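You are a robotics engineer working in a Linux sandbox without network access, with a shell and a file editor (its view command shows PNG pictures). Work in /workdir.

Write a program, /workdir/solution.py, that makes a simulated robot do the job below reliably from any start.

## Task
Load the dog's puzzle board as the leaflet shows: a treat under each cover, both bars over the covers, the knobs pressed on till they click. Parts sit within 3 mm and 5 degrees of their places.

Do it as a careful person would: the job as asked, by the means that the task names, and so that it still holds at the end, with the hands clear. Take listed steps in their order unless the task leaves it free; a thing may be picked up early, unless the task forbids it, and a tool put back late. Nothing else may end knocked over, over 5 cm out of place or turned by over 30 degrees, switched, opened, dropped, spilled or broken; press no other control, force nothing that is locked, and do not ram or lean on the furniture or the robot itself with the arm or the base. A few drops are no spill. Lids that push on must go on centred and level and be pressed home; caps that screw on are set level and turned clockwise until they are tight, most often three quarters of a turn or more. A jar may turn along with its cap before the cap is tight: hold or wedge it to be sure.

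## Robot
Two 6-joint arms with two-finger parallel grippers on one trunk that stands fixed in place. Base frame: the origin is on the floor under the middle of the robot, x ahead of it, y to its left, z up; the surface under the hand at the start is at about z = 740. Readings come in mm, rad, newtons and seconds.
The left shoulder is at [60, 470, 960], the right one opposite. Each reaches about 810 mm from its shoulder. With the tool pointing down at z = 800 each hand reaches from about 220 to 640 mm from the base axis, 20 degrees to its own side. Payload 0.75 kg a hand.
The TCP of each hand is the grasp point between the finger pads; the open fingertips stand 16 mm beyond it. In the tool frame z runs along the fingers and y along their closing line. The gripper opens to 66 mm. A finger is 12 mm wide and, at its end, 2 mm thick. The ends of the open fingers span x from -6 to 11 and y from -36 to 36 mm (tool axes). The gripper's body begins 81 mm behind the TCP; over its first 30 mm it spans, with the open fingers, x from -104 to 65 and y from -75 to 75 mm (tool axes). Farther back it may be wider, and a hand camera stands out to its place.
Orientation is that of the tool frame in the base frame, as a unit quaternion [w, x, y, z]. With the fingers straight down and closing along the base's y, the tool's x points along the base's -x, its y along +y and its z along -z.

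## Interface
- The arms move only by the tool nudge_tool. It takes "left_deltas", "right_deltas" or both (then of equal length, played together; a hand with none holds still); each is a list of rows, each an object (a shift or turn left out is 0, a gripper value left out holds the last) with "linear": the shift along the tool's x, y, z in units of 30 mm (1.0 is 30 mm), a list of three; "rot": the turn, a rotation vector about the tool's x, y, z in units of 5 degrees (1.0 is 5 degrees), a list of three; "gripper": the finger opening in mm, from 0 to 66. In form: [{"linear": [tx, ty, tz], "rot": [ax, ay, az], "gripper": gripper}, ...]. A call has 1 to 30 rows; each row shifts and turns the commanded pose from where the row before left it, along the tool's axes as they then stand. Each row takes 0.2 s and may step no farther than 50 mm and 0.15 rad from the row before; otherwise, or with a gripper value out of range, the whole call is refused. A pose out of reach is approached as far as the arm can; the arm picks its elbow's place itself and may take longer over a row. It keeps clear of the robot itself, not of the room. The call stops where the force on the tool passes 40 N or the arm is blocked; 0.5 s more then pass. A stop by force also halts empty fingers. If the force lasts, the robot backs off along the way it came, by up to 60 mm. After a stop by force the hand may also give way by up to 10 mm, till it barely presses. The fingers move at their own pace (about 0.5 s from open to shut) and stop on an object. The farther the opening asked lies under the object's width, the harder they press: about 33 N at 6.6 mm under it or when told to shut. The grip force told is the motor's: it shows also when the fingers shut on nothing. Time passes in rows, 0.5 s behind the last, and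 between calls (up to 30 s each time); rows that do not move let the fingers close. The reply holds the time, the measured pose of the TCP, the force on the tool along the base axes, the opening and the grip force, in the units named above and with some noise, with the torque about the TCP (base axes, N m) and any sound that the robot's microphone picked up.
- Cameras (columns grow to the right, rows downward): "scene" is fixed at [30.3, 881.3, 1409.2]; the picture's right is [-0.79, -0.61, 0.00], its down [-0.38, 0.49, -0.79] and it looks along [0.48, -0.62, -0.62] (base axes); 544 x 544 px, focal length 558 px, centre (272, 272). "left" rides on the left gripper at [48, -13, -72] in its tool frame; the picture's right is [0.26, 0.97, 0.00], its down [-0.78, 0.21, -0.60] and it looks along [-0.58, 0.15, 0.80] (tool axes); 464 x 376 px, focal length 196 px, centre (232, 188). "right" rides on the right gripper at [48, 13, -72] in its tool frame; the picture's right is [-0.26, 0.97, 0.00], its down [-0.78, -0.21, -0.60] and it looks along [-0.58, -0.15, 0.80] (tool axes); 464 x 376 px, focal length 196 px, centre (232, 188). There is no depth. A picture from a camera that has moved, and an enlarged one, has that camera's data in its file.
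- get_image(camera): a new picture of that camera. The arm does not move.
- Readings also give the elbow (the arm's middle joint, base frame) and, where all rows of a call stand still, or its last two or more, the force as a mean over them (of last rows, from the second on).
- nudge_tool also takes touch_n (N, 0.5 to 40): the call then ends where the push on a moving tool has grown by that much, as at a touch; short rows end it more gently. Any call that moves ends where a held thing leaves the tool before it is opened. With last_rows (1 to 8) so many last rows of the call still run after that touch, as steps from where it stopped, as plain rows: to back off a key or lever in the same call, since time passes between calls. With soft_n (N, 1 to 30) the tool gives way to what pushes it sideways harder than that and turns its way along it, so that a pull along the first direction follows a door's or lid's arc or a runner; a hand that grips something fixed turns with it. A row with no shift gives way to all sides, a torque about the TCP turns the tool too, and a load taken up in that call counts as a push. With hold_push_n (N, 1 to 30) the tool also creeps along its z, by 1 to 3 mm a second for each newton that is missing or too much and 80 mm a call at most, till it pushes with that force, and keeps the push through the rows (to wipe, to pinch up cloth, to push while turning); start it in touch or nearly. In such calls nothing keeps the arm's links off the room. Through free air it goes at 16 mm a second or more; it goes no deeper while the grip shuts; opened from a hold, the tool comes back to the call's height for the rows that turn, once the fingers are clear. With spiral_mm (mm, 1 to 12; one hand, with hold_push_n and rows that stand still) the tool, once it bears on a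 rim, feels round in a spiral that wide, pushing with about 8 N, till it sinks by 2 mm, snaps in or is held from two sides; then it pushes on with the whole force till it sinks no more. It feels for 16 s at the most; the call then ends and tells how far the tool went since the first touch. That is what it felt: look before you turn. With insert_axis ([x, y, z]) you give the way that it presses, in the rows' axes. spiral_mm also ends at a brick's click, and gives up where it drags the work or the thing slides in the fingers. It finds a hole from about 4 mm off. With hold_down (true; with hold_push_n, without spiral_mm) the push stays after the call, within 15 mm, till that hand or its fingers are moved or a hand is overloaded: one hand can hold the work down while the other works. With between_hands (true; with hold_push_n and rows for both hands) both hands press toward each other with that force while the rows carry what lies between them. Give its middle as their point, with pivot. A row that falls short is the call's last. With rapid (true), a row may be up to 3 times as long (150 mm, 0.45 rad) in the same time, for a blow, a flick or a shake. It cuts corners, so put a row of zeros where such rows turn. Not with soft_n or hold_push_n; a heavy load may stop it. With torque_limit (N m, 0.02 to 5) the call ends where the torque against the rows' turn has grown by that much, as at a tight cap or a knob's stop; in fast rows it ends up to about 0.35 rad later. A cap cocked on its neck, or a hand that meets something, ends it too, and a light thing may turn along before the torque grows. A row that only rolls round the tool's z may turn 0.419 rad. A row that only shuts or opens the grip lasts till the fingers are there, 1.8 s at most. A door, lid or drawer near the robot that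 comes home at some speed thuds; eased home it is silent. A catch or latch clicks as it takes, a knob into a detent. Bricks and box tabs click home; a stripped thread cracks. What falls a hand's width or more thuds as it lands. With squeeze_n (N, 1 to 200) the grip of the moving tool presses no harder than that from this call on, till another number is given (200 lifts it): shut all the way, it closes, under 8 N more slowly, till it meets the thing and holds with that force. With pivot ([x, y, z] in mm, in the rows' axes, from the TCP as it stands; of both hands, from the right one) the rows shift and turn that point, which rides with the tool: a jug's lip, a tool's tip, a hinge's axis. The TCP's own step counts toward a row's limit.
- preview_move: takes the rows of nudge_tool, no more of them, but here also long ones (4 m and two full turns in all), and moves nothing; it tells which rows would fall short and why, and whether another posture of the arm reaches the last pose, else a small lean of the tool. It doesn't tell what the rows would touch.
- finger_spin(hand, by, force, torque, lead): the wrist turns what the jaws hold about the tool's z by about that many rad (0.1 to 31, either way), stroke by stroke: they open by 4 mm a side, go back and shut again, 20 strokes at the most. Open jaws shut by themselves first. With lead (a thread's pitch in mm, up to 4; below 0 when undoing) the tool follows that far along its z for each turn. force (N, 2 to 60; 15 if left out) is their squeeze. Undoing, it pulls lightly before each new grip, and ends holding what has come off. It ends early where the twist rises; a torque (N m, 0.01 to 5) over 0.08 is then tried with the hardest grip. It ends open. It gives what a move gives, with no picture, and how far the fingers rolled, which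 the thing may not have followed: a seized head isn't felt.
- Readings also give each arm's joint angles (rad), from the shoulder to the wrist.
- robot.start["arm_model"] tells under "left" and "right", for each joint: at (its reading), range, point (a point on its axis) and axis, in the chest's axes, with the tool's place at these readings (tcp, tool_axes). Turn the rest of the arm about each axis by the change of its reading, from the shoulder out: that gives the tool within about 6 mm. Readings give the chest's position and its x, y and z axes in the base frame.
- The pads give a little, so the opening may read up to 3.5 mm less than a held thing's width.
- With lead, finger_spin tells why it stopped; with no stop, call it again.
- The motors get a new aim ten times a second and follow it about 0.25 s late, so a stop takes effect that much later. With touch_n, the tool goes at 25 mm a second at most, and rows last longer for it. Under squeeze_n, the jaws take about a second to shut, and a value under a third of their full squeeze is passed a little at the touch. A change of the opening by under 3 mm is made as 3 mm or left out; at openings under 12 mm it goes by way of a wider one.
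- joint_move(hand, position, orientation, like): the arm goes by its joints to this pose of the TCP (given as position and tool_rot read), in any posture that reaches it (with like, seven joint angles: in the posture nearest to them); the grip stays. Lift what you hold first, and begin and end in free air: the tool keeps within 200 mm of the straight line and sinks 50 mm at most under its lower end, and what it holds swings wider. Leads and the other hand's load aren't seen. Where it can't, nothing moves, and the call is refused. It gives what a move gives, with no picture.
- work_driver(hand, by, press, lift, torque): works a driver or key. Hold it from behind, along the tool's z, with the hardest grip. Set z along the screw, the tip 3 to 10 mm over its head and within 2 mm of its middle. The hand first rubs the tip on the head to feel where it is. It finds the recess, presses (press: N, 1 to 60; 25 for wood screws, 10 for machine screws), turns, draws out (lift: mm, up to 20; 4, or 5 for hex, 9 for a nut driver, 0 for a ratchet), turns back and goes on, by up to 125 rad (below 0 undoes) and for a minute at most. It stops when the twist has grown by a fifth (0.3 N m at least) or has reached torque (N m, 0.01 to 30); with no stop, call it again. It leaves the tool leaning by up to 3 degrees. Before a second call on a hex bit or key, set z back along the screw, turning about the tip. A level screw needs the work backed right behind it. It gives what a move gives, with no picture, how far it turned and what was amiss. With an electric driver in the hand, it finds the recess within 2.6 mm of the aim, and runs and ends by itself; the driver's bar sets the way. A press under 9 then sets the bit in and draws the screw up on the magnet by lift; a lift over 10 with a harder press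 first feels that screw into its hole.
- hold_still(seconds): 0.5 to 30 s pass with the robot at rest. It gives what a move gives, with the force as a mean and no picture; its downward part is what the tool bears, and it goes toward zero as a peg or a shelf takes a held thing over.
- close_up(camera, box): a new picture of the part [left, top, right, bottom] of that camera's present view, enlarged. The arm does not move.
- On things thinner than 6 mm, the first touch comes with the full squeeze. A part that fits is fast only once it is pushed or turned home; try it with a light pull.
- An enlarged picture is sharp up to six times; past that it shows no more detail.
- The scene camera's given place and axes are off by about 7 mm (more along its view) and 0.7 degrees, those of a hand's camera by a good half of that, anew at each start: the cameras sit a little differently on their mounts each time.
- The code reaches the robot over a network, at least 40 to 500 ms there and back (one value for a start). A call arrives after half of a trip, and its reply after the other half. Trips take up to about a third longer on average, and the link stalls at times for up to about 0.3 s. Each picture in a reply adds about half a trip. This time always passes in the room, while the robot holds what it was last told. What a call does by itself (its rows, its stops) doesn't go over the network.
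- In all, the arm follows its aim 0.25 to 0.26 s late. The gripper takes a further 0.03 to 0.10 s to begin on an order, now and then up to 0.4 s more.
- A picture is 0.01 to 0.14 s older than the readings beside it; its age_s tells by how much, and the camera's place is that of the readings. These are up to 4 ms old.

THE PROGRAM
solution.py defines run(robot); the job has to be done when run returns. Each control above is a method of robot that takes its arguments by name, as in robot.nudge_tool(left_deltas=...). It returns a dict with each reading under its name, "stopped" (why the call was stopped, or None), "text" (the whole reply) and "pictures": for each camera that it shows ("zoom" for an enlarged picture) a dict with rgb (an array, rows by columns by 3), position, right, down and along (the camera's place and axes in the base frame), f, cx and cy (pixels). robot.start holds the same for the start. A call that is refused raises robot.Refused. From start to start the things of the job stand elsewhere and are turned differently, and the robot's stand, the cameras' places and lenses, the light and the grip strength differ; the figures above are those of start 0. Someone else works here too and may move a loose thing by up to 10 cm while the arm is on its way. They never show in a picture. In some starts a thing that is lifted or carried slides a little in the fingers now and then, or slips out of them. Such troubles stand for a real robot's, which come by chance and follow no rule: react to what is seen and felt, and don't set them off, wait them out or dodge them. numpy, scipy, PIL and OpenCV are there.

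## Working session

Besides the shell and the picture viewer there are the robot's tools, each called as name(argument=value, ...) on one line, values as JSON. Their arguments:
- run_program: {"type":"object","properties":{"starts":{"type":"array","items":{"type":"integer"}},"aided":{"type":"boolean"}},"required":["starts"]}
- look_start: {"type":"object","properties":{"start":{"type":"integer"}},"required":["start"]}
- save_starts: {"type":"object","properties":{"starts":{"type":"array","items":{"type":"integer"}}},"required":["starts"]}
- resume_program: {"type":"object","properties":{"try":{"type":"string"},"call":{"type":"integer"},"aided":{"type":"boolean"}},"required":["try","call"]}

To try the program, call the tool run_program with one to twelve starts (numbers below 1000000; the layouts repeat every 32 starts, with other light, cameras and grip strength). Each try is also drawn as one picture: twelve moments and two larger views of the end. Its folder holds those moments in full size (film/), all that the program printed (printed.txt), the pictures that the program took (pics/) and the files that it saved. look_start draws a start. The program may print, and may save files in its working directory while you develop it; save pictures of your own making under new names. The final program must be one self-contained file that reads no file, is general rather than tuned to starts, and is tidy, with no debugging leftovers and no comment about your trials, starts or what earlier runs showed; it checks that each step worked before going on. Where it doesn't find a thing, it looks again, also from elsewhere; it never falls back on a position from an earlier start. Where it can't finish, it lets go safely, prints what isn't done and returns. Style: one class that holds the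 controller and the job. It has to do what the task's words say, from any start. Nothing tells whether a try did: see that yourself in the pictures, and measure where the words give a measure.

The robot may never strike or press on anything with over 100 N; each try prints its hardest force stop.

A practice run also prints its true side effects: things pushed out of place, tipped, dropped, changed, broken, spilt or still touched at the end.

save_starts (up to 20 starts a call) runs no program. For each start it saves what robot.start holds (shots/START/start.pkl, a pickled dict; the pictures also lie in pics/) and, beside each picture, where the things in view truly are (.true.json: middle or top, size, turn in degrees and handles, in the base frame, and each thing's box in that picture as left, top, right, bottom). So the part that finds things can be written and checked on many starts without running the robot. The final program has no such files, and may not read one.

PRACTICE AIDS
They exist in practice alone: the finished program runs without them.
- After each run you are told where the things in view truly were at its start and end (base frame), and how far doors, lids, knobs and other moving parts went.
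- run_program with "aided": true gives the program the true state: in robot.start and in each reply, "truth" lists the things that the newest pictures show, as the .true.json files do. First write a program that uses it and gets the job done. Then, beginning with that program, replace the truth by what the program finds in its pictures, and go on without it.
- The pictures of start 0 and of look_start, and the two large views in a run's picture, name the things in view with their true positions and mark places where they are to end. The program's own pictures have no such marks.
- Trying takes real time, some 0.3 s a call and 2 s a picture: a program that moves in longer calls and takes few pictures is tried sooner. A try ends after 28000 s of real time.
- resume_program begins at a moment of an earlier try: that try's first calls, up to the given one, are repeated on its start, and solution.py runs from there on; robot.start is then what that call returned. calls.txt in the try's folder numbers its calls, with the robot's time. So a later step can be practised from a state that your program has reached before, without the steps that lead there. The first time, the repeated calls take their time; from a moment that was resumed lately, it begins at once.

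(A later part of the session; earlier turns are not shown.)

```bash
cd /workdir && awk '/\[256\] APPROACH/,/\[293\] APPROACH/' runs/015_start4/log.txt | cut -c1-200; awk '/\[399\] FIT/,/\[434\] SETB/' runs/015_start4/log.txt | cut -c1-200
```

```text
[256] APPROACH triangle cover left at [584.6 216.7 740.8] 39 lean 10 gap 36 t 491.7
      [257] glide left miss [-0.5 -1.0  3.3] q [-0.5  0.8  1.0  0.1  1.1 -0.3] dq [-2.5 -4.2 -3.3  1.8  7.2  0.3] way [ 1.0  1.0  1.0  1.0 -1.0 -1.0]
      [258] grip 36 -> 35.6 0.1 moved [-0.4  0.4 -2.0]
   [259] refit triangle cover True score 1.00 share 1.12 n1 moved [-0.7  2.1 -0.4  0.2  0.2 -0.1] z -1.2
      [260] glide left miss [ 0.2 -0.3  2.4] q [-0.5  0.9  1.1  0.1  1.1 -0.3] dq [ 0.0 -4.6  1.0 -0.8  0.5  3.6] way [-1.0  1.0  1.0  1.0 -1.0 -1.0]
   [261] refit triangle cover True score 1.00 share 1.12 n1 moved [-0.1  0.0  0.5  0.1  0.0 -0.1] z -0.8
      [262] trim [ 0.5 -0.6 -9.0 -0.0 -0.1 -0.3] -> [ 0.6  0.8 -0.5  0.2 -0.2  0.1] dq [ -0.7  14.3   2.1  -4.1 -17.7   6.9] daim [  0.0  16.4   0.0  -6.9 -16.6  12.7] F [ 0.0 -1.0  2.0]
      [263] trim [ 0.6  0.8 -9.3  0.2 -0.2  0.1] -> [ 2.3 -0.1  2.9 -0.1 -0.8  0.1] dq [ 0.2 21.8 -0.6  0.1 -8.8  0.0] daim [  0.0  16.8   0.0  12.1 -14.9 -12.3] F [-3.0  2.0  0.0]
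      [264] trim [ 2.3 -0.1 -6.4 -0.1 -0.8  0.1] -> [-0.9 -0.5  0.2 -0.3  0.0  0.2] dq [  0.0  12.6   0.4  11.0 -24.5  -5.0] daim [  0.0  12.1   0.0   6.1 -20.8  -5.4] F [-2.0  1.0  1.0]
   arrived [-0.7  0.6  0.4 -0.2  0.0  0.2]
      [265] grip 0 -> 12.5 33.4 moved [ 0.1 -0.2 -0.1]
      [266] glide left miss [0.9 1.2 1.1] q [-0.5  0.9  1.0  0.1  1.1 -0.3] dq [ 1.2 -3.2  2.8  4.4 -3.3 -0.1] way [-1.0 -1.0 -1.0 -1.0  1.0  1.0]
   [267] refit triangle cover True score 1.00 share 0.73 n1 moved [ 0.4  0.0 -0.1 -0.3  0.4 -0.7] z 48.3
[267] FIT triangle cover left [ 46.0 -46.0  30.0] lean 10
      [268] glide left miss [ 2.9 -0.7  1.8] q [-1.0  0.5  1.5 -0.1  0.9  0.5] dq [  0.7   3.3 -13.2  10.6   9.0  -5.1] way [-1.0  1.0  1.0 -1.0 -1.0  1.0]
   [269] refit triangle cover True score 1.00 share 0.73 n1 moved [ 0.5 -0.0 -0.3 -0.3 -0.2 -0.4] z 71.3
   [269] refit board True score 0.95 share 0.71 n1 moved [ 0.5 -1.1 -0.7 -0.4  0.0  0.2] z -0.6
      [270] glide left miss [ 0.4 -0.7  0.8] q [-1.0  0.6  1.5 -0.1  0.8  0.5] dq [-0.1  0.0 -2.9  0.1  1.1 -4.4] way [-1.0  1.0  1.0  1.0 -1.0 -1.0]
   [271] refit triangle cover True score 0.98 share 0.72 n1 moved [ 0.1  0.1  0.4 -1.6  0.4 -1.2] z 46.2
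   [271] refit board True score 0.88 share 0.46 n1 moved [ 1.2  0.0  0.6  0.4 -0.2  0.1] z 0.0
      [272] trim [ 0.9  1.0 -3.0  0.1  0.4  0.3] -> [ 0.3 -0.7  1.6 -0.4  0.5 -0.1] dq [ -0.6   8.9   0.6  10.0  -3.5 -13.5] daim [ 0.0  6.0  0.0  7.2 -3.5 -9.4] F [-0.0 -0.0  1.0]
   [273] refit triangle cover True score 0.97 share 0.70 n1 moved [ 0.3  0.1  0.2 -0.1  0.3 -0.6] z 41.3
   [273] refit board True score 0.86 share 0.35 n2 moved [-0.5  0.3 -0.3 -0.1  0.1 -0.1] z -0.3
      [274] trim [ 0.6 -1.1  0.0 -0.4  0.3 -0.3] -> [ 0.7 -1.8  2.0 -0.7  0.2 -0.1] dq [ 0.4  4.9 -1.7  0.8  1.8  4.7] daim [ 0.0  0.0  0.0 -7.1 -5.3 14.4] F [-2.0  4.0  0.0]
      [275] trim [ 0.7 -1.8  3.4 -0.7  0.2 -0.1] -> [ 1.3 -0.7  3.1 -0.4  0.1  0.4] dq [ 0.1 -0.2 -0.5 -7.0 -1.3 12.0] daim [  0.0 -41.8   0.0  -2.7  -2.9   2.6] F [ 2.0 -3.0 -2.0]
      [276] trim [ 1.3 -0.7  3.1 -0.4  0.1  0.4] -> [-1.0  1.0 -0.4  0.0  0.6 -0.3] dq [  0.1  -5.9  -1.4   5.0  -5.0 -15.0] daim [  0.0  -6.2   0.0  10.0  -1.0 -16.8] F [ 1.0 -2.0 -0.0]
      [277] trim [-1.0  1.0  0.0  0.0  0.6 -0.3] -> [ 0.0 -0.1 -1.7 -0.2  0.5  0.1] dq [-0.2 -4.4  0.7 -0.0  8.6  7.0] daim [ 0.0  0.0  0.0 -7.0 14.6 13.5] F [ 1.0 -0.0 -2.0]
   [278] refit triangle cover True score 0.93 share 0.68 n1 moved [-0.0  0.3  0.4 -0.8  0.7 -0.9] z 45.1
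   [278] refit board True score 0.91 share 0.46 n1 moved [ 0.3 -0.3 -0.1  0.1 -0.1  0.1] z -0.4
      [279] trim [ 0.9  0.0 -7.6 -0.2  0.5  0.3] -> [-1.9  2.1 -2.7  0.3  0.8 -0.1] dq [  1.5  12.0  -1.6   0.7 -20.5  -4.6] daim [  0.0  51.2   0.0   9.3 -22.7 -13.5] F [-1.0  0.0  2.0]
      [280] trim [ -1.9   2.1 -10.4   0.3   0.8  -0.1] -> [-1.0  1.6 -6.2  0.0  0.6 -0.2] dq [-0.2  8.5 -0.2 -2.1 -2.3  0.0] daim [ 0.0 20.7  0.0 -8.3 -3.7 11.2] F [-4.0  7.0 10.0]
   [281] refit triangle cover True score 0.84 share 0.62 n2 moved [ 0.0  0.2  0.7 -0.8  0.0 -0.7] z 36.5
   [281] refit board True score 0.88 share 0.39 n2 moved [ 0.2 -0.1  0.2  0.2 -0.1  0.0] z -0.2
      [282] glide left miss [-1.1  1.1  0.9] q [-1.0  0.6  1.5 -0.1  0.9  0.5] dq [ 0.3 -6.7  8.8 -3.0 -3.5 -0.2] way [-1.0 -1.0 -1.0  1.0  1.0 -1.0]
[282] SETBACK the triangle cover did not go in
[282] FIT triangle cover left [ 46.0 -46.0  30.0] lean 10
      [283] glide left miss [-1.1  0.4  1.1] q [-0.9  0.5  1.5 -0.1  0.9  0.5] dq [-3.7 -5.6  5.9  7.5 -2.4 -8.7] way [ 1.0  1.0  1.0 -1.0 -1.0  1.0]
   [284] refit triangle cover True score 1.00 share 0.72 n1 moved [ 0.6 -0.1  0.3 -1.3 -1.0 -0.8] z 72.8
   [284] refit board True score 0.91 share 0.68 n1 moved [-0.8  0.3 -0.1 -0.5  0.2 -0.0] z -0.3
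      [285] glide left miss [-0.1  0.6  0.5] q [-1.0  0.6  1.5 -0.1  0.9  0.5] dq [ 0.9 -4.9  7.6 -1.9 -7.5  0.8] way [-1.0  1.0  1.0  1.0 -1.0 -1.0]
   [286] refit triangle cover True score 1.00 share 0.72 n1 moved [ 0.2  0.1  0.5 -1.1  0.2 -0.9] z 46.7
   [286] refit board True score 0.90 share 0.47 n1 moved [ 0.2 -0.2 -0.0  0.2 -0.1 -0.0] z -0.3
      [287] trim [ 0.4  0.8 -8.3 -0.1  0.1  0.0] -> [ 0.2 -0.2  1.0 -0.5  0.2  0.0] dq [ -0.9  16.8   4.5   6.1 -17.5  -3.2] daim [  0.0  17.0   0.0   3.9 -10.9  -1.7] F [ 0.0 -0.0  1.0]
      [288] trim [ 0.0  0.0 -7.3  0.0 -0.0 -0.0] -> [-0.6  0.3 -0.0 -0.0  0.0 -0.1] dq [  0.3  14.9   1.2   0.1 -16.2   0.0] daim [  0.0  15.3   0.0  -0.7 -11.8   8.7] F [ 1.0 -0.0  2.0]
   [289] refit triangle cover True score 0.93 share 0.32 n1 moved [ 0.3  0.2  0.7  0.3 -1.0  0.1] z 30.5
   [289] refit board True score 0.86 share 0.33 n2 moved [ 0.4  0.1  0.2  0.2 -0.1  0.1] z -0.1
      [291] grip 28 -> 27.6 0.1 moved [0.7 0.3 0.2]
      [292] glide left miss [-0.9  1.2  1.2] q [-1.0  0.5  1.5 -0.1  1.0  0.5] dq [ 0.1 -6.7  7.2 -0.6 -1.0 -5.4] way [ 0.0 -1.0 -1.0  1.0  1.0 -1.0]
   [293] refit board True score 0.80 share 0.80 n2 moved [-0.6 -0.0 -0.1 -0.3  0.0 -0.1] z -0.2
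   [293] refit triangle cover True score 0.98 share 0.80 n1 moved [ 0.1 -0.0  0.4 -0.9  0.5 -0.7] z 30.2
   RESULT triangle cover [ 0.1 -0.0  0.4 -0.9  0.5 -0.7]
[293] APPROACH square cover left at [408.5 376.6 740.7] 23 lean 5 gap 36 t 539.5
[399] FIT oval cover left [30.0 46.0 30.0] lean 1
      [400] glide left miss [-1.9  1.7  0.2] q [-1.2  0.5  1.5  0.0  1.1  0.2] dq [ 0.0 -5.6  9.3 -6.0 -0.9  0.5] way [-1.0  1.0  1.0  1.0 -1.0 -1.0]
   [401] refit oval cover True score 0.92 share 0.60 n1 moved [-0.4  2.2  1.6 -2.2 -0.2  2.1] z 75.2
   [401] refit board True score 0.78 share 0.50 n2 moved [-1.1 -0.0 -1.2  0.2 -0.0  0.1] z -1.1
      [402] glide left miss [ 0.9 -0.0  0.7] q [-1.2  0.6  1.5  0.0  1.0  0.2] dq [ 0.4 -2.4  1.6  3.4 -3.0  1.6] way [-1.0  1.0  1.0 -1.0 -1.0 -1.0]
   [403] refit oval cover True score 0.86 share 0.56 n2 moved [-0.8  1.9  1.4 -2.2  0.8  2.2] z 46.6
   [403] refit board True score 0.79 share 0.37 n2 moved [-0.4 -0.0  0.2  0.1 -0.0 -0.1] z -0.9
      [404] trim [ 1.3 -0.1 -3.1  0.0 -0.1 -0.2] -> [-0.7 -0.8 -0.1 -0.1  0.1  0.2] dq [ 2.2  6.6 -0.6  5.2 -4.9  7.3] daim [ 0.0  6.5  0.0 11.7 -7.4  8.9] F [-1.0  1.0  0.0]
      [405] trim [-0.7 -0.8  0.0 -0.1  0.1  0.2] -> [-0.6 -0.5  0.7 -0.1  0.1 -0.2] dq [-0.3  1.4 -0.1 -0.1 -1.8 -8.0] daim [  0.0   0.0   0.0 -10.4  -1.8  -9.0] F [0.0 2.0 2.0]
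   [406] refit oval cover True score 0.81 share 0.53 n2 moved [-0.6  1.7  2.3 -2.4 -0.6  2.0] z 43.8
   [406] refit board True score 0.81 share 0.37 n2 moved [-0.0 -0.2  0.2  0.2  0.0  0.2] z -0.6
      [407] trim [-0.3 -0.6 -5.9 -0.1  0.4 -0.1] -> [ 0.6 -0.4  0.5 -0.2  0.0  0.2] dq [ 0.6 14.4 -1.3 -5.9 -8.1  8.4] daim [  0.0  12.5   0.0  -2.4 -11.2   9.8] F [-0.0  1.0  0.0]
      [408] trim [ 0.0  0.0 -5.4 -0.0  0.0 -0.0] -> [-0.1  0.8 -5.1  0.2  0.1  0.0] dq [-0.4  0.4  0.2 -0.2 -4.0  0.0] daim [ 0.0 11.4  0.0  0.0 -8.8 -0.1] F [-2.0  3.0  6.0]
      [409] trim [ 0.0  0.0 -5.1 -0.0  0.0 -0.0] -> [ 2.2 -0.7 -1.7 -0.0 -0.1  0.1] dq [-2.8  2.7  8.4 -1.9 -9.9  0.0] daim [ 0.0 10.8  0.0  0.0 -8.4 -0.1] F [-4.0  6.0 10.0]
   [410] refit oval cover True score 0.74 share 0.21 n2 moved [-0.4  2.4  0.5  0.5  1.2 -0.0] z 31.9
   [410] refit board True score 0.77 share 0.33 n2 moved [ 0.3  0.2 -0.4 -0.2  0.0 -0.3] z -1.0
      [412] grip 28 -> 27.8 0.1 moved [ 0.1 -0.2  0.2]
      [413] glide left miss [-1.9 -0.1 -1.2] q [-1.2  0.5  1.5  0.0  1.1  0.2] dq [-3.6 -0.1  4.5 -0.6 -3.9 -2.1] way [ 0.0 -1.0 -1.0  0.0  1.0  0.0]
   [414] refit board True score 0.72 share 0.78 n2 moved [-0.2 -0.0  0.1  0.0 -0.0  0.1] z -0.8
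   [414] refit oval cover True score 0.90 share 0.95 n2 moved [-1.9 -0.7  3.7 -2.2  1.3 -1.3] z 32.9
   RESULT oval cover [-1.9 -0.7  3.7 -2.2  1.3 -1.3]
[414] SETBACK the oval cover does not sit right
[414] APPROACH oval cover left at [249.2  39.6 774.5] -92 lean 0 gap 36 t 727.7
      [415] glide left miss [-2.5  0.4 -2.7] q [-1.1  0.5  1.4 -0.0  1.2  0.0] dq [-4.9  1.1  7.8  1.1 -5.2 -3.5] way [ 1.0 -1.0 -1.0 -1.0  1.0 -1.0]
      [416] grip 36 -> 35.6 0.1 moved [-0.4 -0.0  0.9]
   [417] refit oval cover True score 0.86 share 0.98 n2 moved [-0.0 -0.5  0.3  0.1  0.1 -0.5] z 33.2
      [418] glide left miss [-1.6 -1.6 -0.1] q [-1.1  0.6  1.5 -0.0  1.1  0.0] dq [-3.6  3.8 -6.2 -1.9  4.3 -3.9] way [-1.0  1.0  1.0  1.0 -1.0  1.0]
   [419] refit oval cover True score 0.90 share 0.92 n1 moved [-0.2 -0.5  0.3  0.1 -0.1 -1.5] z 33.5
      [420] trim [-2.0 -1.6 -9.8 -0.1  0.1 -1.4] -> [ 1.2 -1.6  1.7 -0.6 -0.9 -0.3] dq [ -0.6  25.2  -1.5 -14.4  -7.1  25.6] daim [  0.0  20.5   0.0 -19.4 -15.5  31.3] F [0.0 2.0 1.0]
      [421] trim [ 1.2 -1.6 -9.0 -0.6 -0.9 -0.3] -> [ 0.6  0.4 -0.3 -0.5 -0.5  0.0] dq [ -3.5  17.2   1.0   7.2 -23.8   0.0] daim [ -3.8  18.2   0.0  17.5 -22.0 -10.8] F [-1.0  1.0  2.0]
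      [422] trim [ 0.6  0.4 -9.3 -0.5 -0.5  0.0] -> [-0.2  1.9 -1.3  0.7  0.6  0.0] dq [ -3.4   2.6  25.0   8.8 -53.5  -7.0] daim [ -0.3   0.0  33.3   3.9 -56.5  -1.8] F [ 1.0 -1.0  2.0]
      [423] trim [-0.2  1.9 -1.3  0.7  0.6  0.0] -> [ 1.5 -1.8  1.6 -0.0  0.3  0.0] dq [-0.0  1.4  9.0 -0.0  2.2  0.0] daim [ 0.0  2.8  0.0  3.3 15.0 -2.6] F [-1.0  3.0  1.0]
   arrived [ 2.2 -0.6  1.7 -0.3 -0.1  0.0]
      [424] grip 0 -> 12.7 33.5 moved [0.6 0.9 0.0]
      [425] glide left miss [-0.2  0.2 -0.1] q [-1.2  0.5  1.5 -0.0  1.2  0.0] dq [-0.3 -1.5  3.0  0.3 -2.9  0.2] way [-1.0 -1.0 -1.0  1.0  1.0 -1.0]
   [426] refit oval cover True score 0.80 share 0.46 n2 moved [ 2.5  1.9 -2.8  2.5 -2.5  5.8] z 80.9
[426] FIT oval cover left [30.0 46.0 30.0] lean 0
      [427] glide left miss [-0.3 -0.5  2.1] q [-1.2  0.5  1.5  0.0  1.1 -0.0] dq [-0.0 -3.2 -2.3 -2.5  3.9  1.2] way [-1.0  1.0  1.0  1.0 -1.0 -1.0]
   [428] refit oval cover True score 0.89 share 0.57 n1 moved [ 2.4  1.5 -3.6 -0.8 -0.9  4.5] z 67.7
   [428] refit board True score 0.88 share 0.63 n2 moved [ 0.4  0.1 -0.3 -0.1  0.0 -0.1] z -1.2
      [429] glide left miss [ 0.0 -0.6  1.2] q [-1.2  0.6  1.5  0.0  1.0 -0.0] dq [-0.5 -3.2  1.3  0.1 -2.8  0.3] way [-1.0  1.0  1.0  1.0 -1.0 -1.0]
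   [430] refit oval cover False score 0.49 share 0.32 n2 moved [ 1.8 -0.3 -1.6  1.7  0.7  0.9] z 42.7
[430] SETBACK the oval cover is not to be seen in the fingers
[430] FIT oval cover left [30.0 46.0 30.0] lean 0
      [431] glide left miss [-0.3 -1.3  1.0] q [-1.2  0.5  1.5  0.0  1.1 -0.0] dq [-1.7 -0.1 -3.5 -0.1  0.9 -2.7] way [-1.0  1.0  1.0  1.0 -1.0 -1.0]
   [432] refit oval cover True score 0.94 share 0.57 n1 moved [ 2.5  1.8 -3.5  2.7 -2.1  4.8] z 68.1
   [432] refit board True score 0.88 share 0.64 n2 moved [ 0.1  0.0 -0.1 -0.0 -0.0 -0.0] z -1.3
      [433] glide left miss [-0.6 -1.1 -1.0] q [-1.2  0.6  1.5  0.0  1.0 -0.0] dq [-2.5  2.7 -1.1  0.8 -3.8 -0.3] way [-1.0  1.0  1.0  1.0 -1.0 -1.0]
   [434] refit oval cover False score 0.61 share 0.37 n2 moved [ 2.1  0.7 -2.3 -0.2 -1.1  4.3] z 44.0
[434] SETBACK the oval cover is not to be seen in the fingers
```

```bash
cd /workdir && ls && wc -l src/*.py && cat build.sh && cat src/a_head.py
```

```text
build.sh
dev
pics
runs
shots
solution.py
src
start0
tmp
  431 src/a_head.py
  198 src/b_arms.py
  216 src/c_sight.py
  137 src/d_plan.py
  218 src/e_job.py
 1200 total
#!/bin/bash
cat src/*.py dev/tail_${1:-job}.py > solution.py && python3 -c "import ast;ast.parse(open('solution.py').read())" && wc -l solution.py
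"""Loads the dog's puzzle board: six treats, six covers, two bars and two knobs.

The hand cameras find every part by fitting its outline to the edges in their
pictures. Views of the board calibrate both arms at the start. The board is then
drawn within reach, and each part is measured on the table, again in the fingers
over its place, and once more after it has been let go.

Lengths are in mm and angles in rad. A pose is a 4 x 4 matrix; a thing's origin
is the middle of its underside.
"""
from types import SimpleNamespace as Record

import cv2
import numpy as np
from numpy.linalg import inv, norm
from scipy.optimize import least_squares
from scipy.spatial import ConvexHull
from scipy.spatial.transform import Rotation

DEGREE = np.pi / 180
UP = np.array([0., 0., 1.])


# Poses

def shift(x, y, z):
    x, y, z = np.broadcast_arrays(x, y, z)
    pose = np.tile(np.eye(4), x.shape + (1, 1))
    pose[..., :3, 3] = np.stack([x, y, z], -1)
    return pose


def turn(axis, angle):
    i, j = (axis + 1) % 3, (axis + 2) % 3
    pose = np.tile(np.eye(4), np.shape(angle) + (1, 1))
    pose[..., i, i] = pose[..., j, j] = np.cos(angle)
    pose[..., j, i], pose[..., i, j] = np.sin(angle), -np.sin(angle)
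    return pose


def from_twist(twist):
    pose = shift(*twist[:3])
    pose[:3, :3] = Rotation.from_rotvec(twist[3:]).as_matrix()
    return pose


def to_twist(pose):
    return np.r_[pose[:3, 3], Rotation.from_matrix(pose[:3, :3]).as_rotvec()]


def carry(pose, points):
    return np.asarray(points) @ pose[:3, :3].T + pose[:3, 3]


def unit(vectors):
    return vectors / norm(vectors, axis=-1, keepdims=True)


def raised(pose, height):
    return shift(0, 0, height) @ pose


def heading(pose):
    return np.arctan2(pose[1, 0], pose[0, 0])


def tilt(pose):
    return np.arccos(np.clip(pose[2, 2], -1, 1))


def flat(pose):
    """A pose's place and heading on the table, as complex numbers."""
    return complex(*pose[:2, 3]), np.exp(1j * heading(pose))


def apart(one, other):
    return norm(one[:2, 3] - other[:2, 3])


def pointing(yaw, lean):
    """The fingers point down, leaning towards the compass direction yaw."""
    return turn(2, yaw) @ turn(1, np.pi - np.asarray(lean))


# The arm, from its shoulder: waist, shoulder, elbow, forearm roll, wrist pitch, wrist roll

UPPER_ARM, ELBOW_OFFSET, FOREARM, HAND = 300., 59.5, 300., 199.8
JOINT_RANGE = np.array([[-1.5, -1.2, .48, -1.7, .22, -2.85], [1.5, 1.2, 2.9, 1.7, 2.1, 2.85]])
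PLATFORM_FRONT, PLATFORM_TOP = 170., 835.


def forward(q):
    return (turn(2, q[..., 0]) @ turn(1, q[..., 1]) @ shift(ELBOW_OFFSET, 0, UPPER_ARM)
            @ turn(1, q[..., 2]) @ shift(0, 0, FOREARM)
            @ turn(2, q[..., 3]) @ turn(1, q[..., 4]) @ turn(2, q[..., 5]) @ shift(0, 0, HAND))


def inverse(pose):
    wrist = pose[..., :3, 3] - HAND * pose[..., :3, 2]
    upper, kink = np.hypot(ELBOW_OFFSET, UPPER_ARM), np.arctan2(ELBOW_OFFSET, UPPER_ARM)
    cosine = ((wrist ** 2).sum(-1) - upper ** 2 - FOREARM ** 2) / (2 * upper * FOREARM)
    bend = np.arccos(np.clip(cosine, -1, 1))
    waist = np.arctan2(wrist[..., 1], wrist[..., 0])
    shoulder = (np.arctan2(norm(wrist[..., :2], axis=-1), wrist[..., 2]) - kink
                - np.arctan2(FOREARM * np.sin(bend), upper + FOREARM * np.cos(bend)))
    rest = turn(1, -shoulder - bend - kink) @ turn(2, -waist) @ pose
    return np.stack([waist, shoulder, bend + kink, np.arctan2(rest[..., 1, 2], rest[..., 0, 2]),
                     np.arccos(np.clip(rest[..., 2, 2], -1, 1)),
                     np.arctan2(rest[..., 2, 1], -rest[..., 2, 0])], -1)


def within_range(q, spare=0.):
    return ((q > JOINT_RANGE[0] + spare) & (q < JOINT_RANGE[1] - spare)).all(-1)


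def jacobian(q, point=(0, 0, 0)):
    """How a point of the tool shifts, and how the tool turns, with each joint."""
    pose, nudged = forward(q), forward(q + 1e-5 * np.eye(6))
    return np.array([np.r_[carry(p, point) - carry(pose, point), to_twist(p @ inv(pose))[3:]]
                     for p in nudged]).T / 1e-5


# Shapes. An outline is a list of sides, each given by its outward normal and its distance.

def polygon(distances, first=0.):
    angles = first * DEGREE + np.arange(len(distances)) * 2 * np.pi / len(distances)
    return np.c_[np.cos(angles), np.sin(angles), distances]


def ellipse(a, b, count=24):
    x, y, _ = polygon(np.zeros(count)).T
    return np.c_[x, y, np.hypot(a * x, b * y)]


def rectangle(a, b, corner):
    x, y, _ = polygon(np.zeros(16)).T
    return np.c_[x, y, (a - corner) * abs(x) + (b - corner) * abs(y) + corner]


def ring(outline, grow, z, at=(0, 0)):
    pairs = np.stack([outline, np.roll(outline, -1, 0)], 1)
    corners = np.linalg.solve(pairs[..., :2], pairs[..., 2:] + grow)[..., 0] + at
    return np.c_[corners, np.full(len(corners), z)]


def solid(colour, points):
    """A convex body. One without a colour is not looked for; it only hides other things."""
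    return Record(colour=colour, points=points,
                  planes=np.unique(ConvexHull(points).equations.round(4), axis=0))


def prism(colour, outline, profile, at=(0, 0)):
    return solid(colour, np.vstack([ring(outline, grow, z, at) for grow, z in profile]))


def rim(colour, points, bevel=0.):
    """An edge of a top face, which lies to the left of it."""
    return Record(colour=colour, points=points, bevel=bevel)


def dotted(loop, pitch):
    """Evenly spaced points along a closed line, and its direction at each."""
    sides = np.roll(loop, -1, 0) - loop
    lengths = norm(sides, axis=1)
    ends = np.cumsum(lengths)
    marks = np.arange(pitch / 2, ends[-1], pitch)
    k = np.searchsorted(ends, marks)
    return loop[k] + sides[k] * (1 - (ends[k] - marks) / lengths[k])[:, None], sides[k]


def pierces(body, eye, points, margin, depth):
    """Whether the rays from the eye, drawn depth times as far as the points, meet the body."""
    outside = body.planes[:, :3] @ eye + body.planes[:, 3] - margin
    rate = (points - eye) @ body.planes[:, :3].T + 1e-9
    crossing = -outside / rate
    return (np.where(rate < 0, crossing, 0).max(1, initial=0)
            < np.where(rate > 0, crossing, np.inf).min(1, initial=depth))


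# The gripper: a finger's sections as (z, least x, greatest x, thickness), then boxes behind them

FINGER = [(17.5, -3, 8, 2), (-25, -12, 17, 19), (-42, -17, 21, 29), (-66, -21, 21, 27)]
GRIPPER_BOXES = [((-28, 28), (-75, 75), (-111, -78)), ((42, 66), (-24, 24), (-92, -69)),
                 ((-104, -25), (-25, 25), (-150, -95))]
PAD = np.array([2.5, 0., 11.])


def finger_section(section, gap, side):
    z, low, high, thickness = section
    return np.array([[x, side * (gap / 2 + y), z]
                     for x, y in ((low, 0), (high, 0), (high, thickness), (low, thickness))])


def gripper_points(gap):
    levels = [np.array([np.interp(-z, [-s[0] for s in FINGER], column) for column in zip(*FINGER)])
              for z in np.arange(FINGER[0][0], FINGER[-1][0], -7.)]
    points = [dotted(finger_section(level, gap, side), 6)[0] for level in levels for side in (-1, 1)]
    for box in GRIPPER_BOXES:
        axes = [np.linspace(low, high, int((high - low) / 14) + 2) for low, high in box]
        points.append(np.stack(np.meshgrid(*axes), -1).reshape(-1, 3))
    return np.vstack(points)


# The puzzle

TINTS = {'table': (-.17, -.07), 'white': (0, 0), 'wood': (.25, -.38), 'brown': (.33, -.25),
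         'red': (.98, -.04), 'blue': (-.5, .58), 'yellow': (.2, -1.19), 'green': (-.62, -.54),
         'orange': (.66, -.72), 'purple': (.27, .66)}
BOARD_TOP, RECESS_FLOOR, WELL_FLOOR, COLLAR_TOP, POST_TOP = 39., 30., 8., 44., 70.
POSTS = [(116, -46), (-116, 46)]
BAR_HOLES = [(-111, 0), (-35, 0), (41, 0), (111, 0)]


def cover_kind(colour, outline, symmetry, well):
    plate = prism(colour, outline, [(-1, 0), (0, 1), (0, 12.3), (-1, 13.3)])
    stem = prism(colour, ellipse(6.8, 6.8, 16), [(0, 13.3), (0, 35.5), (-1.6, 38)])
    return Record(colour=colour, outline=outline, symmetry=symmetry, solids=[plate, stem], rims=[],
                  pitch=1.5, height=38, face=11, width=14, tips=18., sides=24, squeeze=200, spare=14,
                  well=well, seats=[shift(*well, RECESS_FLOOR)], entry=9., release=0.)


# A kind tells how a part looks (face: the height at which it is sought), how it is gripped (tips: the
# fingertips' height on it), and how far above its seat it begins to enter and is let go.
COVERS = {
    'round cover': cover_kind('red', ellipse(25.9, 25.9), 24, (-106, -46)),
    'square cover': cover_kind('blue', polygon([23.4, 31.4] * 4), 4, (-30, -46)),
    'triangle cover': cover_kind('yellow', polygon([32.5, 20.5] * 3, 90), 3, (46, -46)),
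    'pentagon cover': cover_kind('purple', polygon([23.9] * 5, -90), 5, (-46, 46)),
    'oval cover': cover_kind('orange', ellipse(30.9, 20.9), 2, (30, 46)),
    'hexagon cover': cover_kind('green', polygon([25.5] * 6, 90), 6, (106, 46))}
WELLS = [kind.well for kind in COVERS.values()]
TREAT = Record(colour='brown', outline=rectangle(8.4, 8.4, 3.4), symmetry=4, rims=[],
               solids=[prism('brown', rectangle(8.4, 8.4, 3.4), [(-2.7, 0), (0, 3), (0, 14), (-2.7, 17)])],
               pitch=1., height=17, face=13, width=17, tips=8.5, sides=4, squeeze=4, spare=4.5,
               seats=[shift(*well, WELL_FLOOR) for well in WELLS], entry=22., release=5.)
TREAT_TOP = Record(outline=TREAT.outline, solids=[], rims=[rim('brown', ring(TREAT.outline, 0, 15))], pitch=1.)
BAR = Record(colour='brown', outline=rectangle(135, 16, 5.5), symmetry=1,
             solids=[prism('brown', rectangle(135, 16, 5.5), [(0, 0), (0, 14)])],
             rims=[rim('brown', ring(ellipse(8.5, 8.5), 0, 14, hole)[::-1]) for hole in BAR_HOLES],
             pitch=2.5, height=14, face=10, width=32, tips=3., sides=2, squeeze=200, spare=14,
             seats=[turn(2, yaw) @ shift(5, -46, COLLAR_TOP) for yaw in (0, np.pi)], entry=26., release=0.)
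KNOB = Record(colour='white', outline=ellipse(15, 15), symmetry=24, rims=[],
              solids=[prism('white', ellipse(15, 15), [(-1.5, 0), (0, 2), (0, 21), (-3.4, 26)])],
              pitch=1.5, height=26, face=13, width=30, tips=6., sides=24, squeeze=200, spare=14,
              seats=[shift(*post, COLLAR_TOP + BAR.height) for post in POSTS], entry=12., release=0.)


def board_kind(covered=()):
    """The board, with these kinds of cover in their recesses."""
    outline = rectangle(150, 95, 9)
    rims = [rim('wood', ring(outline, 0, BOARD_TOP))]
    solids = [prism(None, outline, [(0, 0), (0, BOARD_TOP - 2)])]
    for post in POSTS:
        solids.append(prism(None, ellipse(7, 7, 12), [(0, BOARD_TOP), (0, POST_TOP)], post))
    for kind in COVERS.values():
        if any(kind is other for other in covered):
            for body in kind.solids:
                points = body.points + [*kind.well, RECESS_FLOOR]
                points[:, 2] = np.maximum(points[:, 2], BOARD_TOP)
                solids.append(solid(kind.colour, points))
        else:
            rims.append(rim('wood', ring(kind.outline, 2.05, BOARD_TOP, kind.well)[::-1], 1.5))
    return Record(colour='wood', outline=outline, symmetry=1, rims=rims, solids=solids, pitch=3.,
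                  height=POST_TOP, face=BOARD_TOP)


# Pictures

def chroma(rgb):
    logs = np.log(rgb + 4)
    return logs[..., ::2] - logs[..., 1:2]


def likeness(rgb, cast, colour):
    """Near 1 where the tint is nearer to this colour than to any other, in light or shade."""
    tint, distance = chroma(rgb) - cast, {}
    for name, pure in TINTS.items():
        pure = np.float32(pure)
        strength = np.clip(tint @ pure / (pure @ pure + 1e-6), .8, 1.4)
        distance[name] = norm(tint - strength[..., None] * pure, axis=-1)
    own = distance.pop(colour)
    return 1 / (1 + (own / (np.min(list(distance.values()), 0) + 1e-4)) ** 4)


def pixels(view, points):
    seen = carry(inv(view.pose), points)
    return (view.centre + view.focal * seen[..., :2] / np.maximum(seen[..., 2:], 1e-3)).astype(np.float32)


def shown(view, spots):
    """Whether these pixels lie in the picture and clear of the fingers."""
    height, width = view.open.shape
    return view.open[np.clip(spots[..., 1], 0, height - 1).astype(int),
                     np.clip(spots[..., 0], 0, width - 1).astype(int)] > 0


def sampled(view, spots):
    spots = np.clip(spots, -9, 9999)
    return cv2.remap(view.rgb, spots[..., 0], spots[..., 1], cv2.INTER_LINEAR,
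                     borderMode=cv2.BORDER_REPLICATE)


def contour(view, kind, pose, screens):
    """Yields the visible stretches of a thing's edges: points and outward normals in its frame."""
    camera = inv(pose) @ view.pose
    eye = camera[:3, 3]
    loops = [(edge.colour, edge.points, edge.bevel, None) for edge in kind.rims]
    for body in kind.solids:
        seen = carry(inv(camera), body.points)
        ahead = seen[:, 2] > 8
        if body.colour and ahead.sum() > 3:
            hull = cv2.convexHull(np.float32(seen[ahead, :2] / seen[ahead, 2:]), clockwise=True,
                                  returnPoints=False)[:, 0]
            loops.append((body.colour, body.points[ahead][hull], 0., body))
    for colour, loop, bevel, owner in loops:
        points, ways = dotted(loop, kind.pitch)
        if bevel:
            lip = bevel * (unit(np.cross(ways, UP)) - UP)
            points = points + lip * ((np.cross(points - eye, ways) * lip).sum(1) > 0)[:, None]
        clear = shown(view, pixels(view, carry(pose, points)))
        points, ways, clear = points[clear], ways[clear], clear[clear]
        for body in kind.solids:
            if body is not owner:
                blends = owner is not None and body.colour == colour
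                clear &= ~pierces(body, eye, points, *((.7, np.inf) if blends else (-.2, .99)))
        for screen in screens:
            into = inv(screen.pose) @ pose
            for body in screen.kind.solids:
                clear &= ~pierces(body, carry(into, eye), carry(into, points), 1.5, .97)
        if clear.any():
            yield colour, owner is None, points[clear], unit(np.cross(points - eye, ways)[clear])


def edges(view, kind, pose, span, screens):
    """Seeks each edge point along its normal; a row holds point, normal, offset, pixel size, found."""
    rows = [np.zeros((0, 9))]
    for colour, is_rim, points, normals in contour(view, kind, pose, screens):
        places, across = carry(pose, points), normals @ pose[:3, :3].T
        pixel = .5 / norm(pixels(view, places + .5 * across) - pixels(view, places), axis=1)
        stride = np.maximum(span / 16, .4 * pixel)
        offsets = stride[:, None] * np.arange(-20, 21)
        rgb = sampled(view, pixels(view, places[:, None] + offsets[..., None] * across[:, None]))
        alike = likeness(rgb, view.arm.cast, colour)
        change = rgb[:, 3:-5] - rgb[:, 5:-3]
        if is_rim:
            bright = alike * rgb[..., 0]
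            strength = np.sqrt((bright[:, 3:-5] - bright[:, 5:-3]).clip(0)
                               * (change[..., 0] + .3 * norm(change, axis=2)).clip(0))
        else:
            strength = norm(change, axis=2) * (alike[:, :-8] - alike[:, 8:]).clip(0)
        before, at, after = strength[:, :-2], strength[:, 1:-1], strength[:, 2:]
        peaks = at * ((at >= before) & (at > after))
        best = np.arange(len(points)), peaks.argmax(1)
        between = .5 * (before - after)[best] / np.minimum((before - 2 * at + after)[best], -1e-6)
        offset = (best[1] - 15 + between.clip(-.5, .5)) * stride
        rows.append(np.c_[points, normals, offset, pixel, peaks[best] > 3])
    return np.vstack(rows)


def track(views, kind, guess, spread, spans, screens=(), start=None):
    """Fits a thing's pose to its edges, seeking them within each span in turn.

    spread tells how far the guess may be off: sideways, in height, and in degrees of tilt and turn.
    """
    sideways, height, tipped, turned = spread
    prior = np.diag(np.array([sideways, sideways, height, tipped * DEGREE, tipped * DEGREE,
                              turned * DEGREE]) ** -2.)
    pose = guess if start is None else start
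    for span in spans:
        rows = np.vstack([edges(view, kind, pose, span, screens) for view in views])
        slopes = np.c_[rows[:, 3:6], np.cross(rows[:, :3], rows[:, 3:6])]
        offset, pixel, found = rows[:, 6:].T
        move, strayed = np.zeros(6), to_twist(inv(guess) @ pose)
        for slack in (3, 2, 1, 1, 1):
            miss = (offset - slopes @ move) / (slack * np.maximum(span / 6, .6 * pixel))
            weight = found / (1 + miss ** 2) / (.4 + pixel) ** 2
            info = slopes.T @ (slopes * weight[:, None])
            move = np.linalg.solve(info + prior, slopes.T @ (weight * offset) - prior @ strayed)
        pose = pose @ from_twist(move)
    good = (found * (abs(offset - slopes @ move) < .5 + .8 * pixel)).sum()
    girth = len(dotted(ring(kind.outline, 0, 0), kind.pitch)[0])
    return Record(pose=pose, info=info, score=good / max(len(rows), 12), share=good / girth / len(views))


# A map of the table top

CELL = 3.
CELLS = np.stack(np.meshgrid(np.arange(150, 930, CELL), np.arange(-810, 810, CELL), indexing='ij'), -1)


def cell_of(points):
    index = np.round((points[..., :2] - CELLS[0, 0]) / CELL).astype(int)
    return tuple(np.clip(index[..., k], 0, CELLS.shape[k] - 1) for k in (0, 1))


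def paint(grid, points, value):
    corners = np.int32(np.round((points[:, 1::-1] - CELLS[0, 0, ::-1]) / CELL * 16))
    cv2.fillConvexPoly(grid, cv2.convexHull(corners), value, shift=4)


def stencil(kind, yaw):
    """Scores up to 2 where the thing's outline is filled and has an empty band around it."""
    size = int(norm(ring(kind.outline, 18, 0), axis=1).max() / CELL) + 1
    spots = np.stack(np.mgrid[-size:size + 1, -size:size + 1], -1) * CELL @ turn(2, yaw)[:2, :2]
    beyond = (spots @ kind.outline[:, :2].T - kind.outline[:, 2]).max(-1)
    inside, band = beyond < -1, (beyond > 5) & (beyond < 16)
    return np.float32(inside / inside.sum() - band / band.sum())


def slides(kind, holes, middles, facings, room):
    """Where straight pulls by each hole can bring a thing from these flat poses, by a free way."""
    edge = dotted(ring(kind.outline, 0, 0), 16)[0][:, :2] @ [1, 1j]

    def clearance(middle, facing):
        points = middle[:, None] + facing[:, None] * edge
        return room[cell_of(np.stack([points.real, points.imag], -1))].min(1)

    steps = 10 * np.exp(1j * np.arange(0, 360, 15) * DEGREE)
    origin, hole, step = (grid.ravel() for grid in np.meshgrid(np.arange(len(middles)), holes, steps))
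    least = np.minimum(clearance(middles, facings) - 1, 12)
    middle, facing, ends = middles[origin], facings[origin], []
    for count in range(1, 31):
        lever = facing * hole
        facing = facing * np.exp(1j * (lever.conj() * step).imag / (kind.outline[0, 2] ** 2 + abs(hole) ** 2))
        middle = middle + lever + step - facing * hole
        free = clearance(middle, facing) > least[origin].clip(0)
        origin, hole, step, middle, facing = (row[free] for row in (origin, hole, step, middle, facing))
        ends.append((origin, hole, count * step, middle, facing))
    return Record(**dict(zip(('origin', 'hole', 'way', 'middle', 'facing'), map(np.concatenate, zip(*ends)))))
```

```bash
cd /workdir && cat src/b_arms.py
```

```text
# Joint friction: how far the command must lead a joint that moves, to either side of its rest
FRICTION = np.array([.003, .022, .0085, .0035, .005, .0045])
TRAVEL_HEIGHT = 96.
STEEPEST = 30  # degrees of lean with which a part is still fitted
COARSE, FINE = (14, 10, 7, 5, 3, 2, 1.5), (5, 3, 2, 1.5, 1.5)


class PuzzleLoader:
    """The controller and the job. A step that fails raises RuntimeError and is tried anew."""

    def __init__(self, robot):
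        self.robot = robot
        self.table = 740.
        self.arms = []
        for hand, sign in (('left', -1), ('right', 1)):
            model = robot.start['arm_model'][hand]
            shoulder = shift(*np.round(np.add(model['point'][1], robot.start['chest position'])))
            self.arms.append(Record(
                hand=hand, signs=np.array([sign, 1, 1, sign, 1, sign]), shoulder=shoulder, base=shoulder,
                offsets=np.zeros(6), mount=np.eye(4), cast=np.zeros(2, np.float32), lenses=[],
                aim=None, way=np.zeros(6), bias=np.zeros(6), parked=False, held=None, hold=None))
        self.read(robot.start)
        self.board = Record(name='board', kind=board_kind(), pose=None, seat=None)
        kinds = [('treat', TREAT)] * 6 + list(COVERS.items()) + [('bar', BAR)] * 2 + [('knob', KNOB)] * 2
        self.parts = [Record(name=name, kind=kind, pose=None, seat=None, setbacks=0) for name, kind in kinds]
        self.bare = np.zeros(CELLS.shape[:2], bool)
        self.dice = np.random.default_rng(0)

    # Moving the arms

    def read(self, reply):
        self.reply = reply
        for arm in self.arms:
            q = np.array(reply[arm.hand + '_joint angles'])[[0, 1, 3, 4, 5, 6]] * arm.signs
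            miss = reply[arm.hand + '_position'] - (arm.shoulder @ forward(q))[:3, 3]
            slopes = jacobian(q)[:3]
            arm.q = q + slopes.T @ np.linalg.solve(slopes @ slopes.T + 4e4 * np.eye(3), miss)
            arm.gap = reply[arm.hand + '_finger_gap']
            arm.force = np.array(reply[arm.hand + '_wrist_force'])

    def call(self, control, **arguments):
        try:
            self.read(getattr(self.robot, control)(**arguments))
        except self.robot.Refused as refusal:
            raise RuntimeError(f'{control} was refused: {refusal}') from None
        return self.reply

    @staticmethod
    def tool(arm, q=None):
        """Where the tool truly is at these joint readings."""
        return arm.base @ forward((arm.q if q is None else q) + arm.offsets)

    @staticmethod
    def joints(arm, pose):
        """The joint readings at which the tool truly has this pose."""
        return inverse(inv(arm.base) @ pose) - arm.offsets

    @staticmethod
    def lead(arm, q):
        """How far the command has to be ahead of the joints, against friction and weight."""
        pose = forward(q)
        load = norm(pose[:2, 3] - HAND * pose[:2, 2]) / 500
        return (arm.way * FRICTION + [0, -.026, -.005, 0, 0, 0] + arm.bias) * [1, load, 1, 1, 1, 1]

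    def anchor(self, arm):
        """Gives the arm an absolute command where it stands, so that relative rows can follow."""
        arm.way = np.zeros(6)
        aim = arm.q + self.lead(arm, arm.q)
        pose = arm.shoulder @ forward(aim)
        x, y, z, w = Rotation.from_matrix(pose[:3, :3]).as_quat()
        self.call('joint_move', hand=arm.hand, position=pose[:3, 3].tolist(), orientation=[w, x, y, z],
                  like=np.insert(aim * arm.signs, 2, 0).tolist())
        arm.aim = aim

    def send(self, arm, aims):
        """Plays these joint commands as rows; returns what the robot told of them."""
        rows, text = [], ''
        for aim in aims:
            whole = to_twist(inv(forward(arm.aim)) @ forward(aim))
            count = 1 + int(max(norm(whole[:3]) / 42, norm(whole[3:]) / .13))
            poses = forward(np.linspace(arm.aim, aim, count + 1))
            for step in map(to_twist, inv(poses[:-1]) @ poses[1:]):
                rows.append({'linear': (step[:3] / 30).tolist(), 'rot': (step[3:] / DEGREE / 5).tolist()})
            arm.aim = aim
        arm.parked = False
        for first in range(0, len(rows), 30):
            reply = self.call('nudge_tool', **{arm.hand + '_deltas': rows[first:first + 30]})
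            text += reply['text']
            if reply['stopped']:
                self.back_off(arm)
                raise RuntimeError(f'the {arm.hand} arm was stopped: {reply["stopped"]}')
        return text

    def back_off(self, arm):
        """Rises out of a contact after a stop, which leaves the command unknown."""
        row = {'linear': (self.tool(arm)[2, :3] * .5).tolist()}
        self.call('nudge_tool', **{arm.hand + '_deltas': [row] * 6})
        self.anchor(arm)

    def glide(self, arm, goals, pace=25.):
        """Moves through these poses by at most pace a row, keeping to the heights between them."""
        aims, q = [], arm.q
        for goal in goals:
            start, end = self.tool(arm, q), self.joints(arm, goal)
            if not within_range(end, -.1):
                raise RuntimeError(f'the {arm.hand} arm cannot reach there')
            count = 1 + int(max(norm(goal[:3, 3] - start[:3, 3]) / pace, abs(end - q).max() / .11))
            poses = self.tool(arm, np.linspace(q, end, count + 1)[1:])
            line = np.linspace(start[:3, 3], goal[:3, 3], count + 1)[1:]
            axes = slice(0, 3) if apart(start, goal) < 60 and abs(end - q)[3:].max() < .5 else slice(2, 3)
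            poses[:, axes, 3] = line[:, axes]
            for step in self.joints(arm, poses):
                arm.way = np.where(abs(step - q) > 4e-4, np.sign(step - q), arm.way)
                q = step
                aims.append(q + self.lead(arm, q))
            aims.append(aims[-1])
        self.send(arm, aims)

    def trim(self, arm, goal, point, pace=4.):
        """Makes a small move of a point of the tool, by as few of the stickier joints as will do."""
        slopes, now = jacobian(arm.q + arm.offsets, point), self.tool(arm)
        error = np.r_[carry(goal, point) - carry(now, point), to_twist(goal @ inv(now))[3:]]
        slack = np.array([.15, .15, 1.2, .7 * DEGREE, .7 * DEGREE, .2 * DEGREE])
        for free in ([3, 4, 5], [0, 3, 4, 5], [1, 3, 4, 5], [0, 1, 3, 4, 5], [0, 2, 3, 4, 5], range(6)):
            move = np.zeros(6)
            move[free] = np.linalg.lstsq(slopes[:, free] / slack[:, None], error / slack, rcond=None)[0]
            if (abs(slopes @ move - error) < slack).all():
                break
        way = np.where(abs(move) > 8e-4, np.sign(move), arm.way)
        before = self.lead(arm, arm.q)
        arm.way = way
        start = arm.aim + .85 * (self.lead(arm, arm.q) - before)
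        count = 1 + int(norm(error[:3]) / pace)
        return self.send(arm, [start + move * min(k / count, 1) for k in range(1, count + 2)])

    def settle(self, arm, goal, point=PAD, within=.7):
        """Trims until the point is that near its goal sideways, and the tool is set right."""
        for _ in range(7):
            now = self.tool(arm)
            miss, twist = carry(goal, point) - carry(now, point), to_twist(goal @ inv(now))[3:] / DEGREE
            if (norm(miss[:2]) < within and abs(miss[2]) < 2.5
                    and norm(twist[:2]) < 1.3 and abs(twist[2]) < .7 * within):
                return
            self.trim(arm, raised(goal, -miss[2] * (abs(miss[2]) < 2.5)), point)

    def descend(self, arm, goal, point, guided=0.):
        """Lowers a point of the tool to its goal; gives up where it is held up.

        Over the last guided mm, the part is left to find its own way sideways.
        """
        lag = 0.
        while lag < 6:
            now = self.tool(arm)
            height = (carry(now, point) - carry(goal, point))[2]
            if height < 1.25:
                return True
            step = height / np.ceil(height / 11)
            self.trim(arm, raised(goal, height - step) if height > guided else raised(now, -step), point)
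            lag += step - (carry(now, point) - carry(self.tool(arm), point))[2]
        return False

    def relax(self, arm):
        """Takes all push out of the command, so that the tool stays put when it lets go."""
        arm.way = np.zeros(6)
        self.send(arm, [arm.q + self.lead(arm, arm.q)])

    def rise(self, arm, height):
        self.glide(arm, [raised(self.tool(arm), height)], 8)

    def underside(self, arm, pose):
        """The lowest height of the gripper and what it holds, with the tool at this pose."""
        points = gripper_points(arm.gap)
        if arm.held:
            points = np.vstack([points, carry(arm.hold, arm.held.kind.solids[0].points)])
        return carry(pose, points)[:, 2].min()

    def aloft(self, arm, pose):
        return raised(pose, max(0., self.table + TRAVEL_HEIGHT - self.underside(arm, pose)))

    def travel(self, arm, goal):
        """Goes up, over everything on the table and down, with the other arm out of the way."""
        for other in self.arms:
            if other is not arm:
                self.park(other)
        now = self.tool(arm)
        self.glide(arm, [self.aloft(arm, now), self.aloft(arm, goal), goal])
        arm.bias += .3 * (self.joints(arm, goal) - arm.q).clip(-.012, .012)

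    def park(self, arm):
        if not arm.parked:
            outward = -.25 * arm.signs[0]
            goal = arm.shoulder @ turn(2, outward) @ shift(290, 0, 0) @ pointing(0, 0)
            self.glide(arm, [self.aloft(arm, self.tool(arm)), goal], 35)
            arm.parked = True

    def grip(self, arm, gap, squeeze=200):
        self.call('nudge_tool', squeeze_n=squeeze, **{arm.hand + '_deltas': [{'gripper': gap}]})
```

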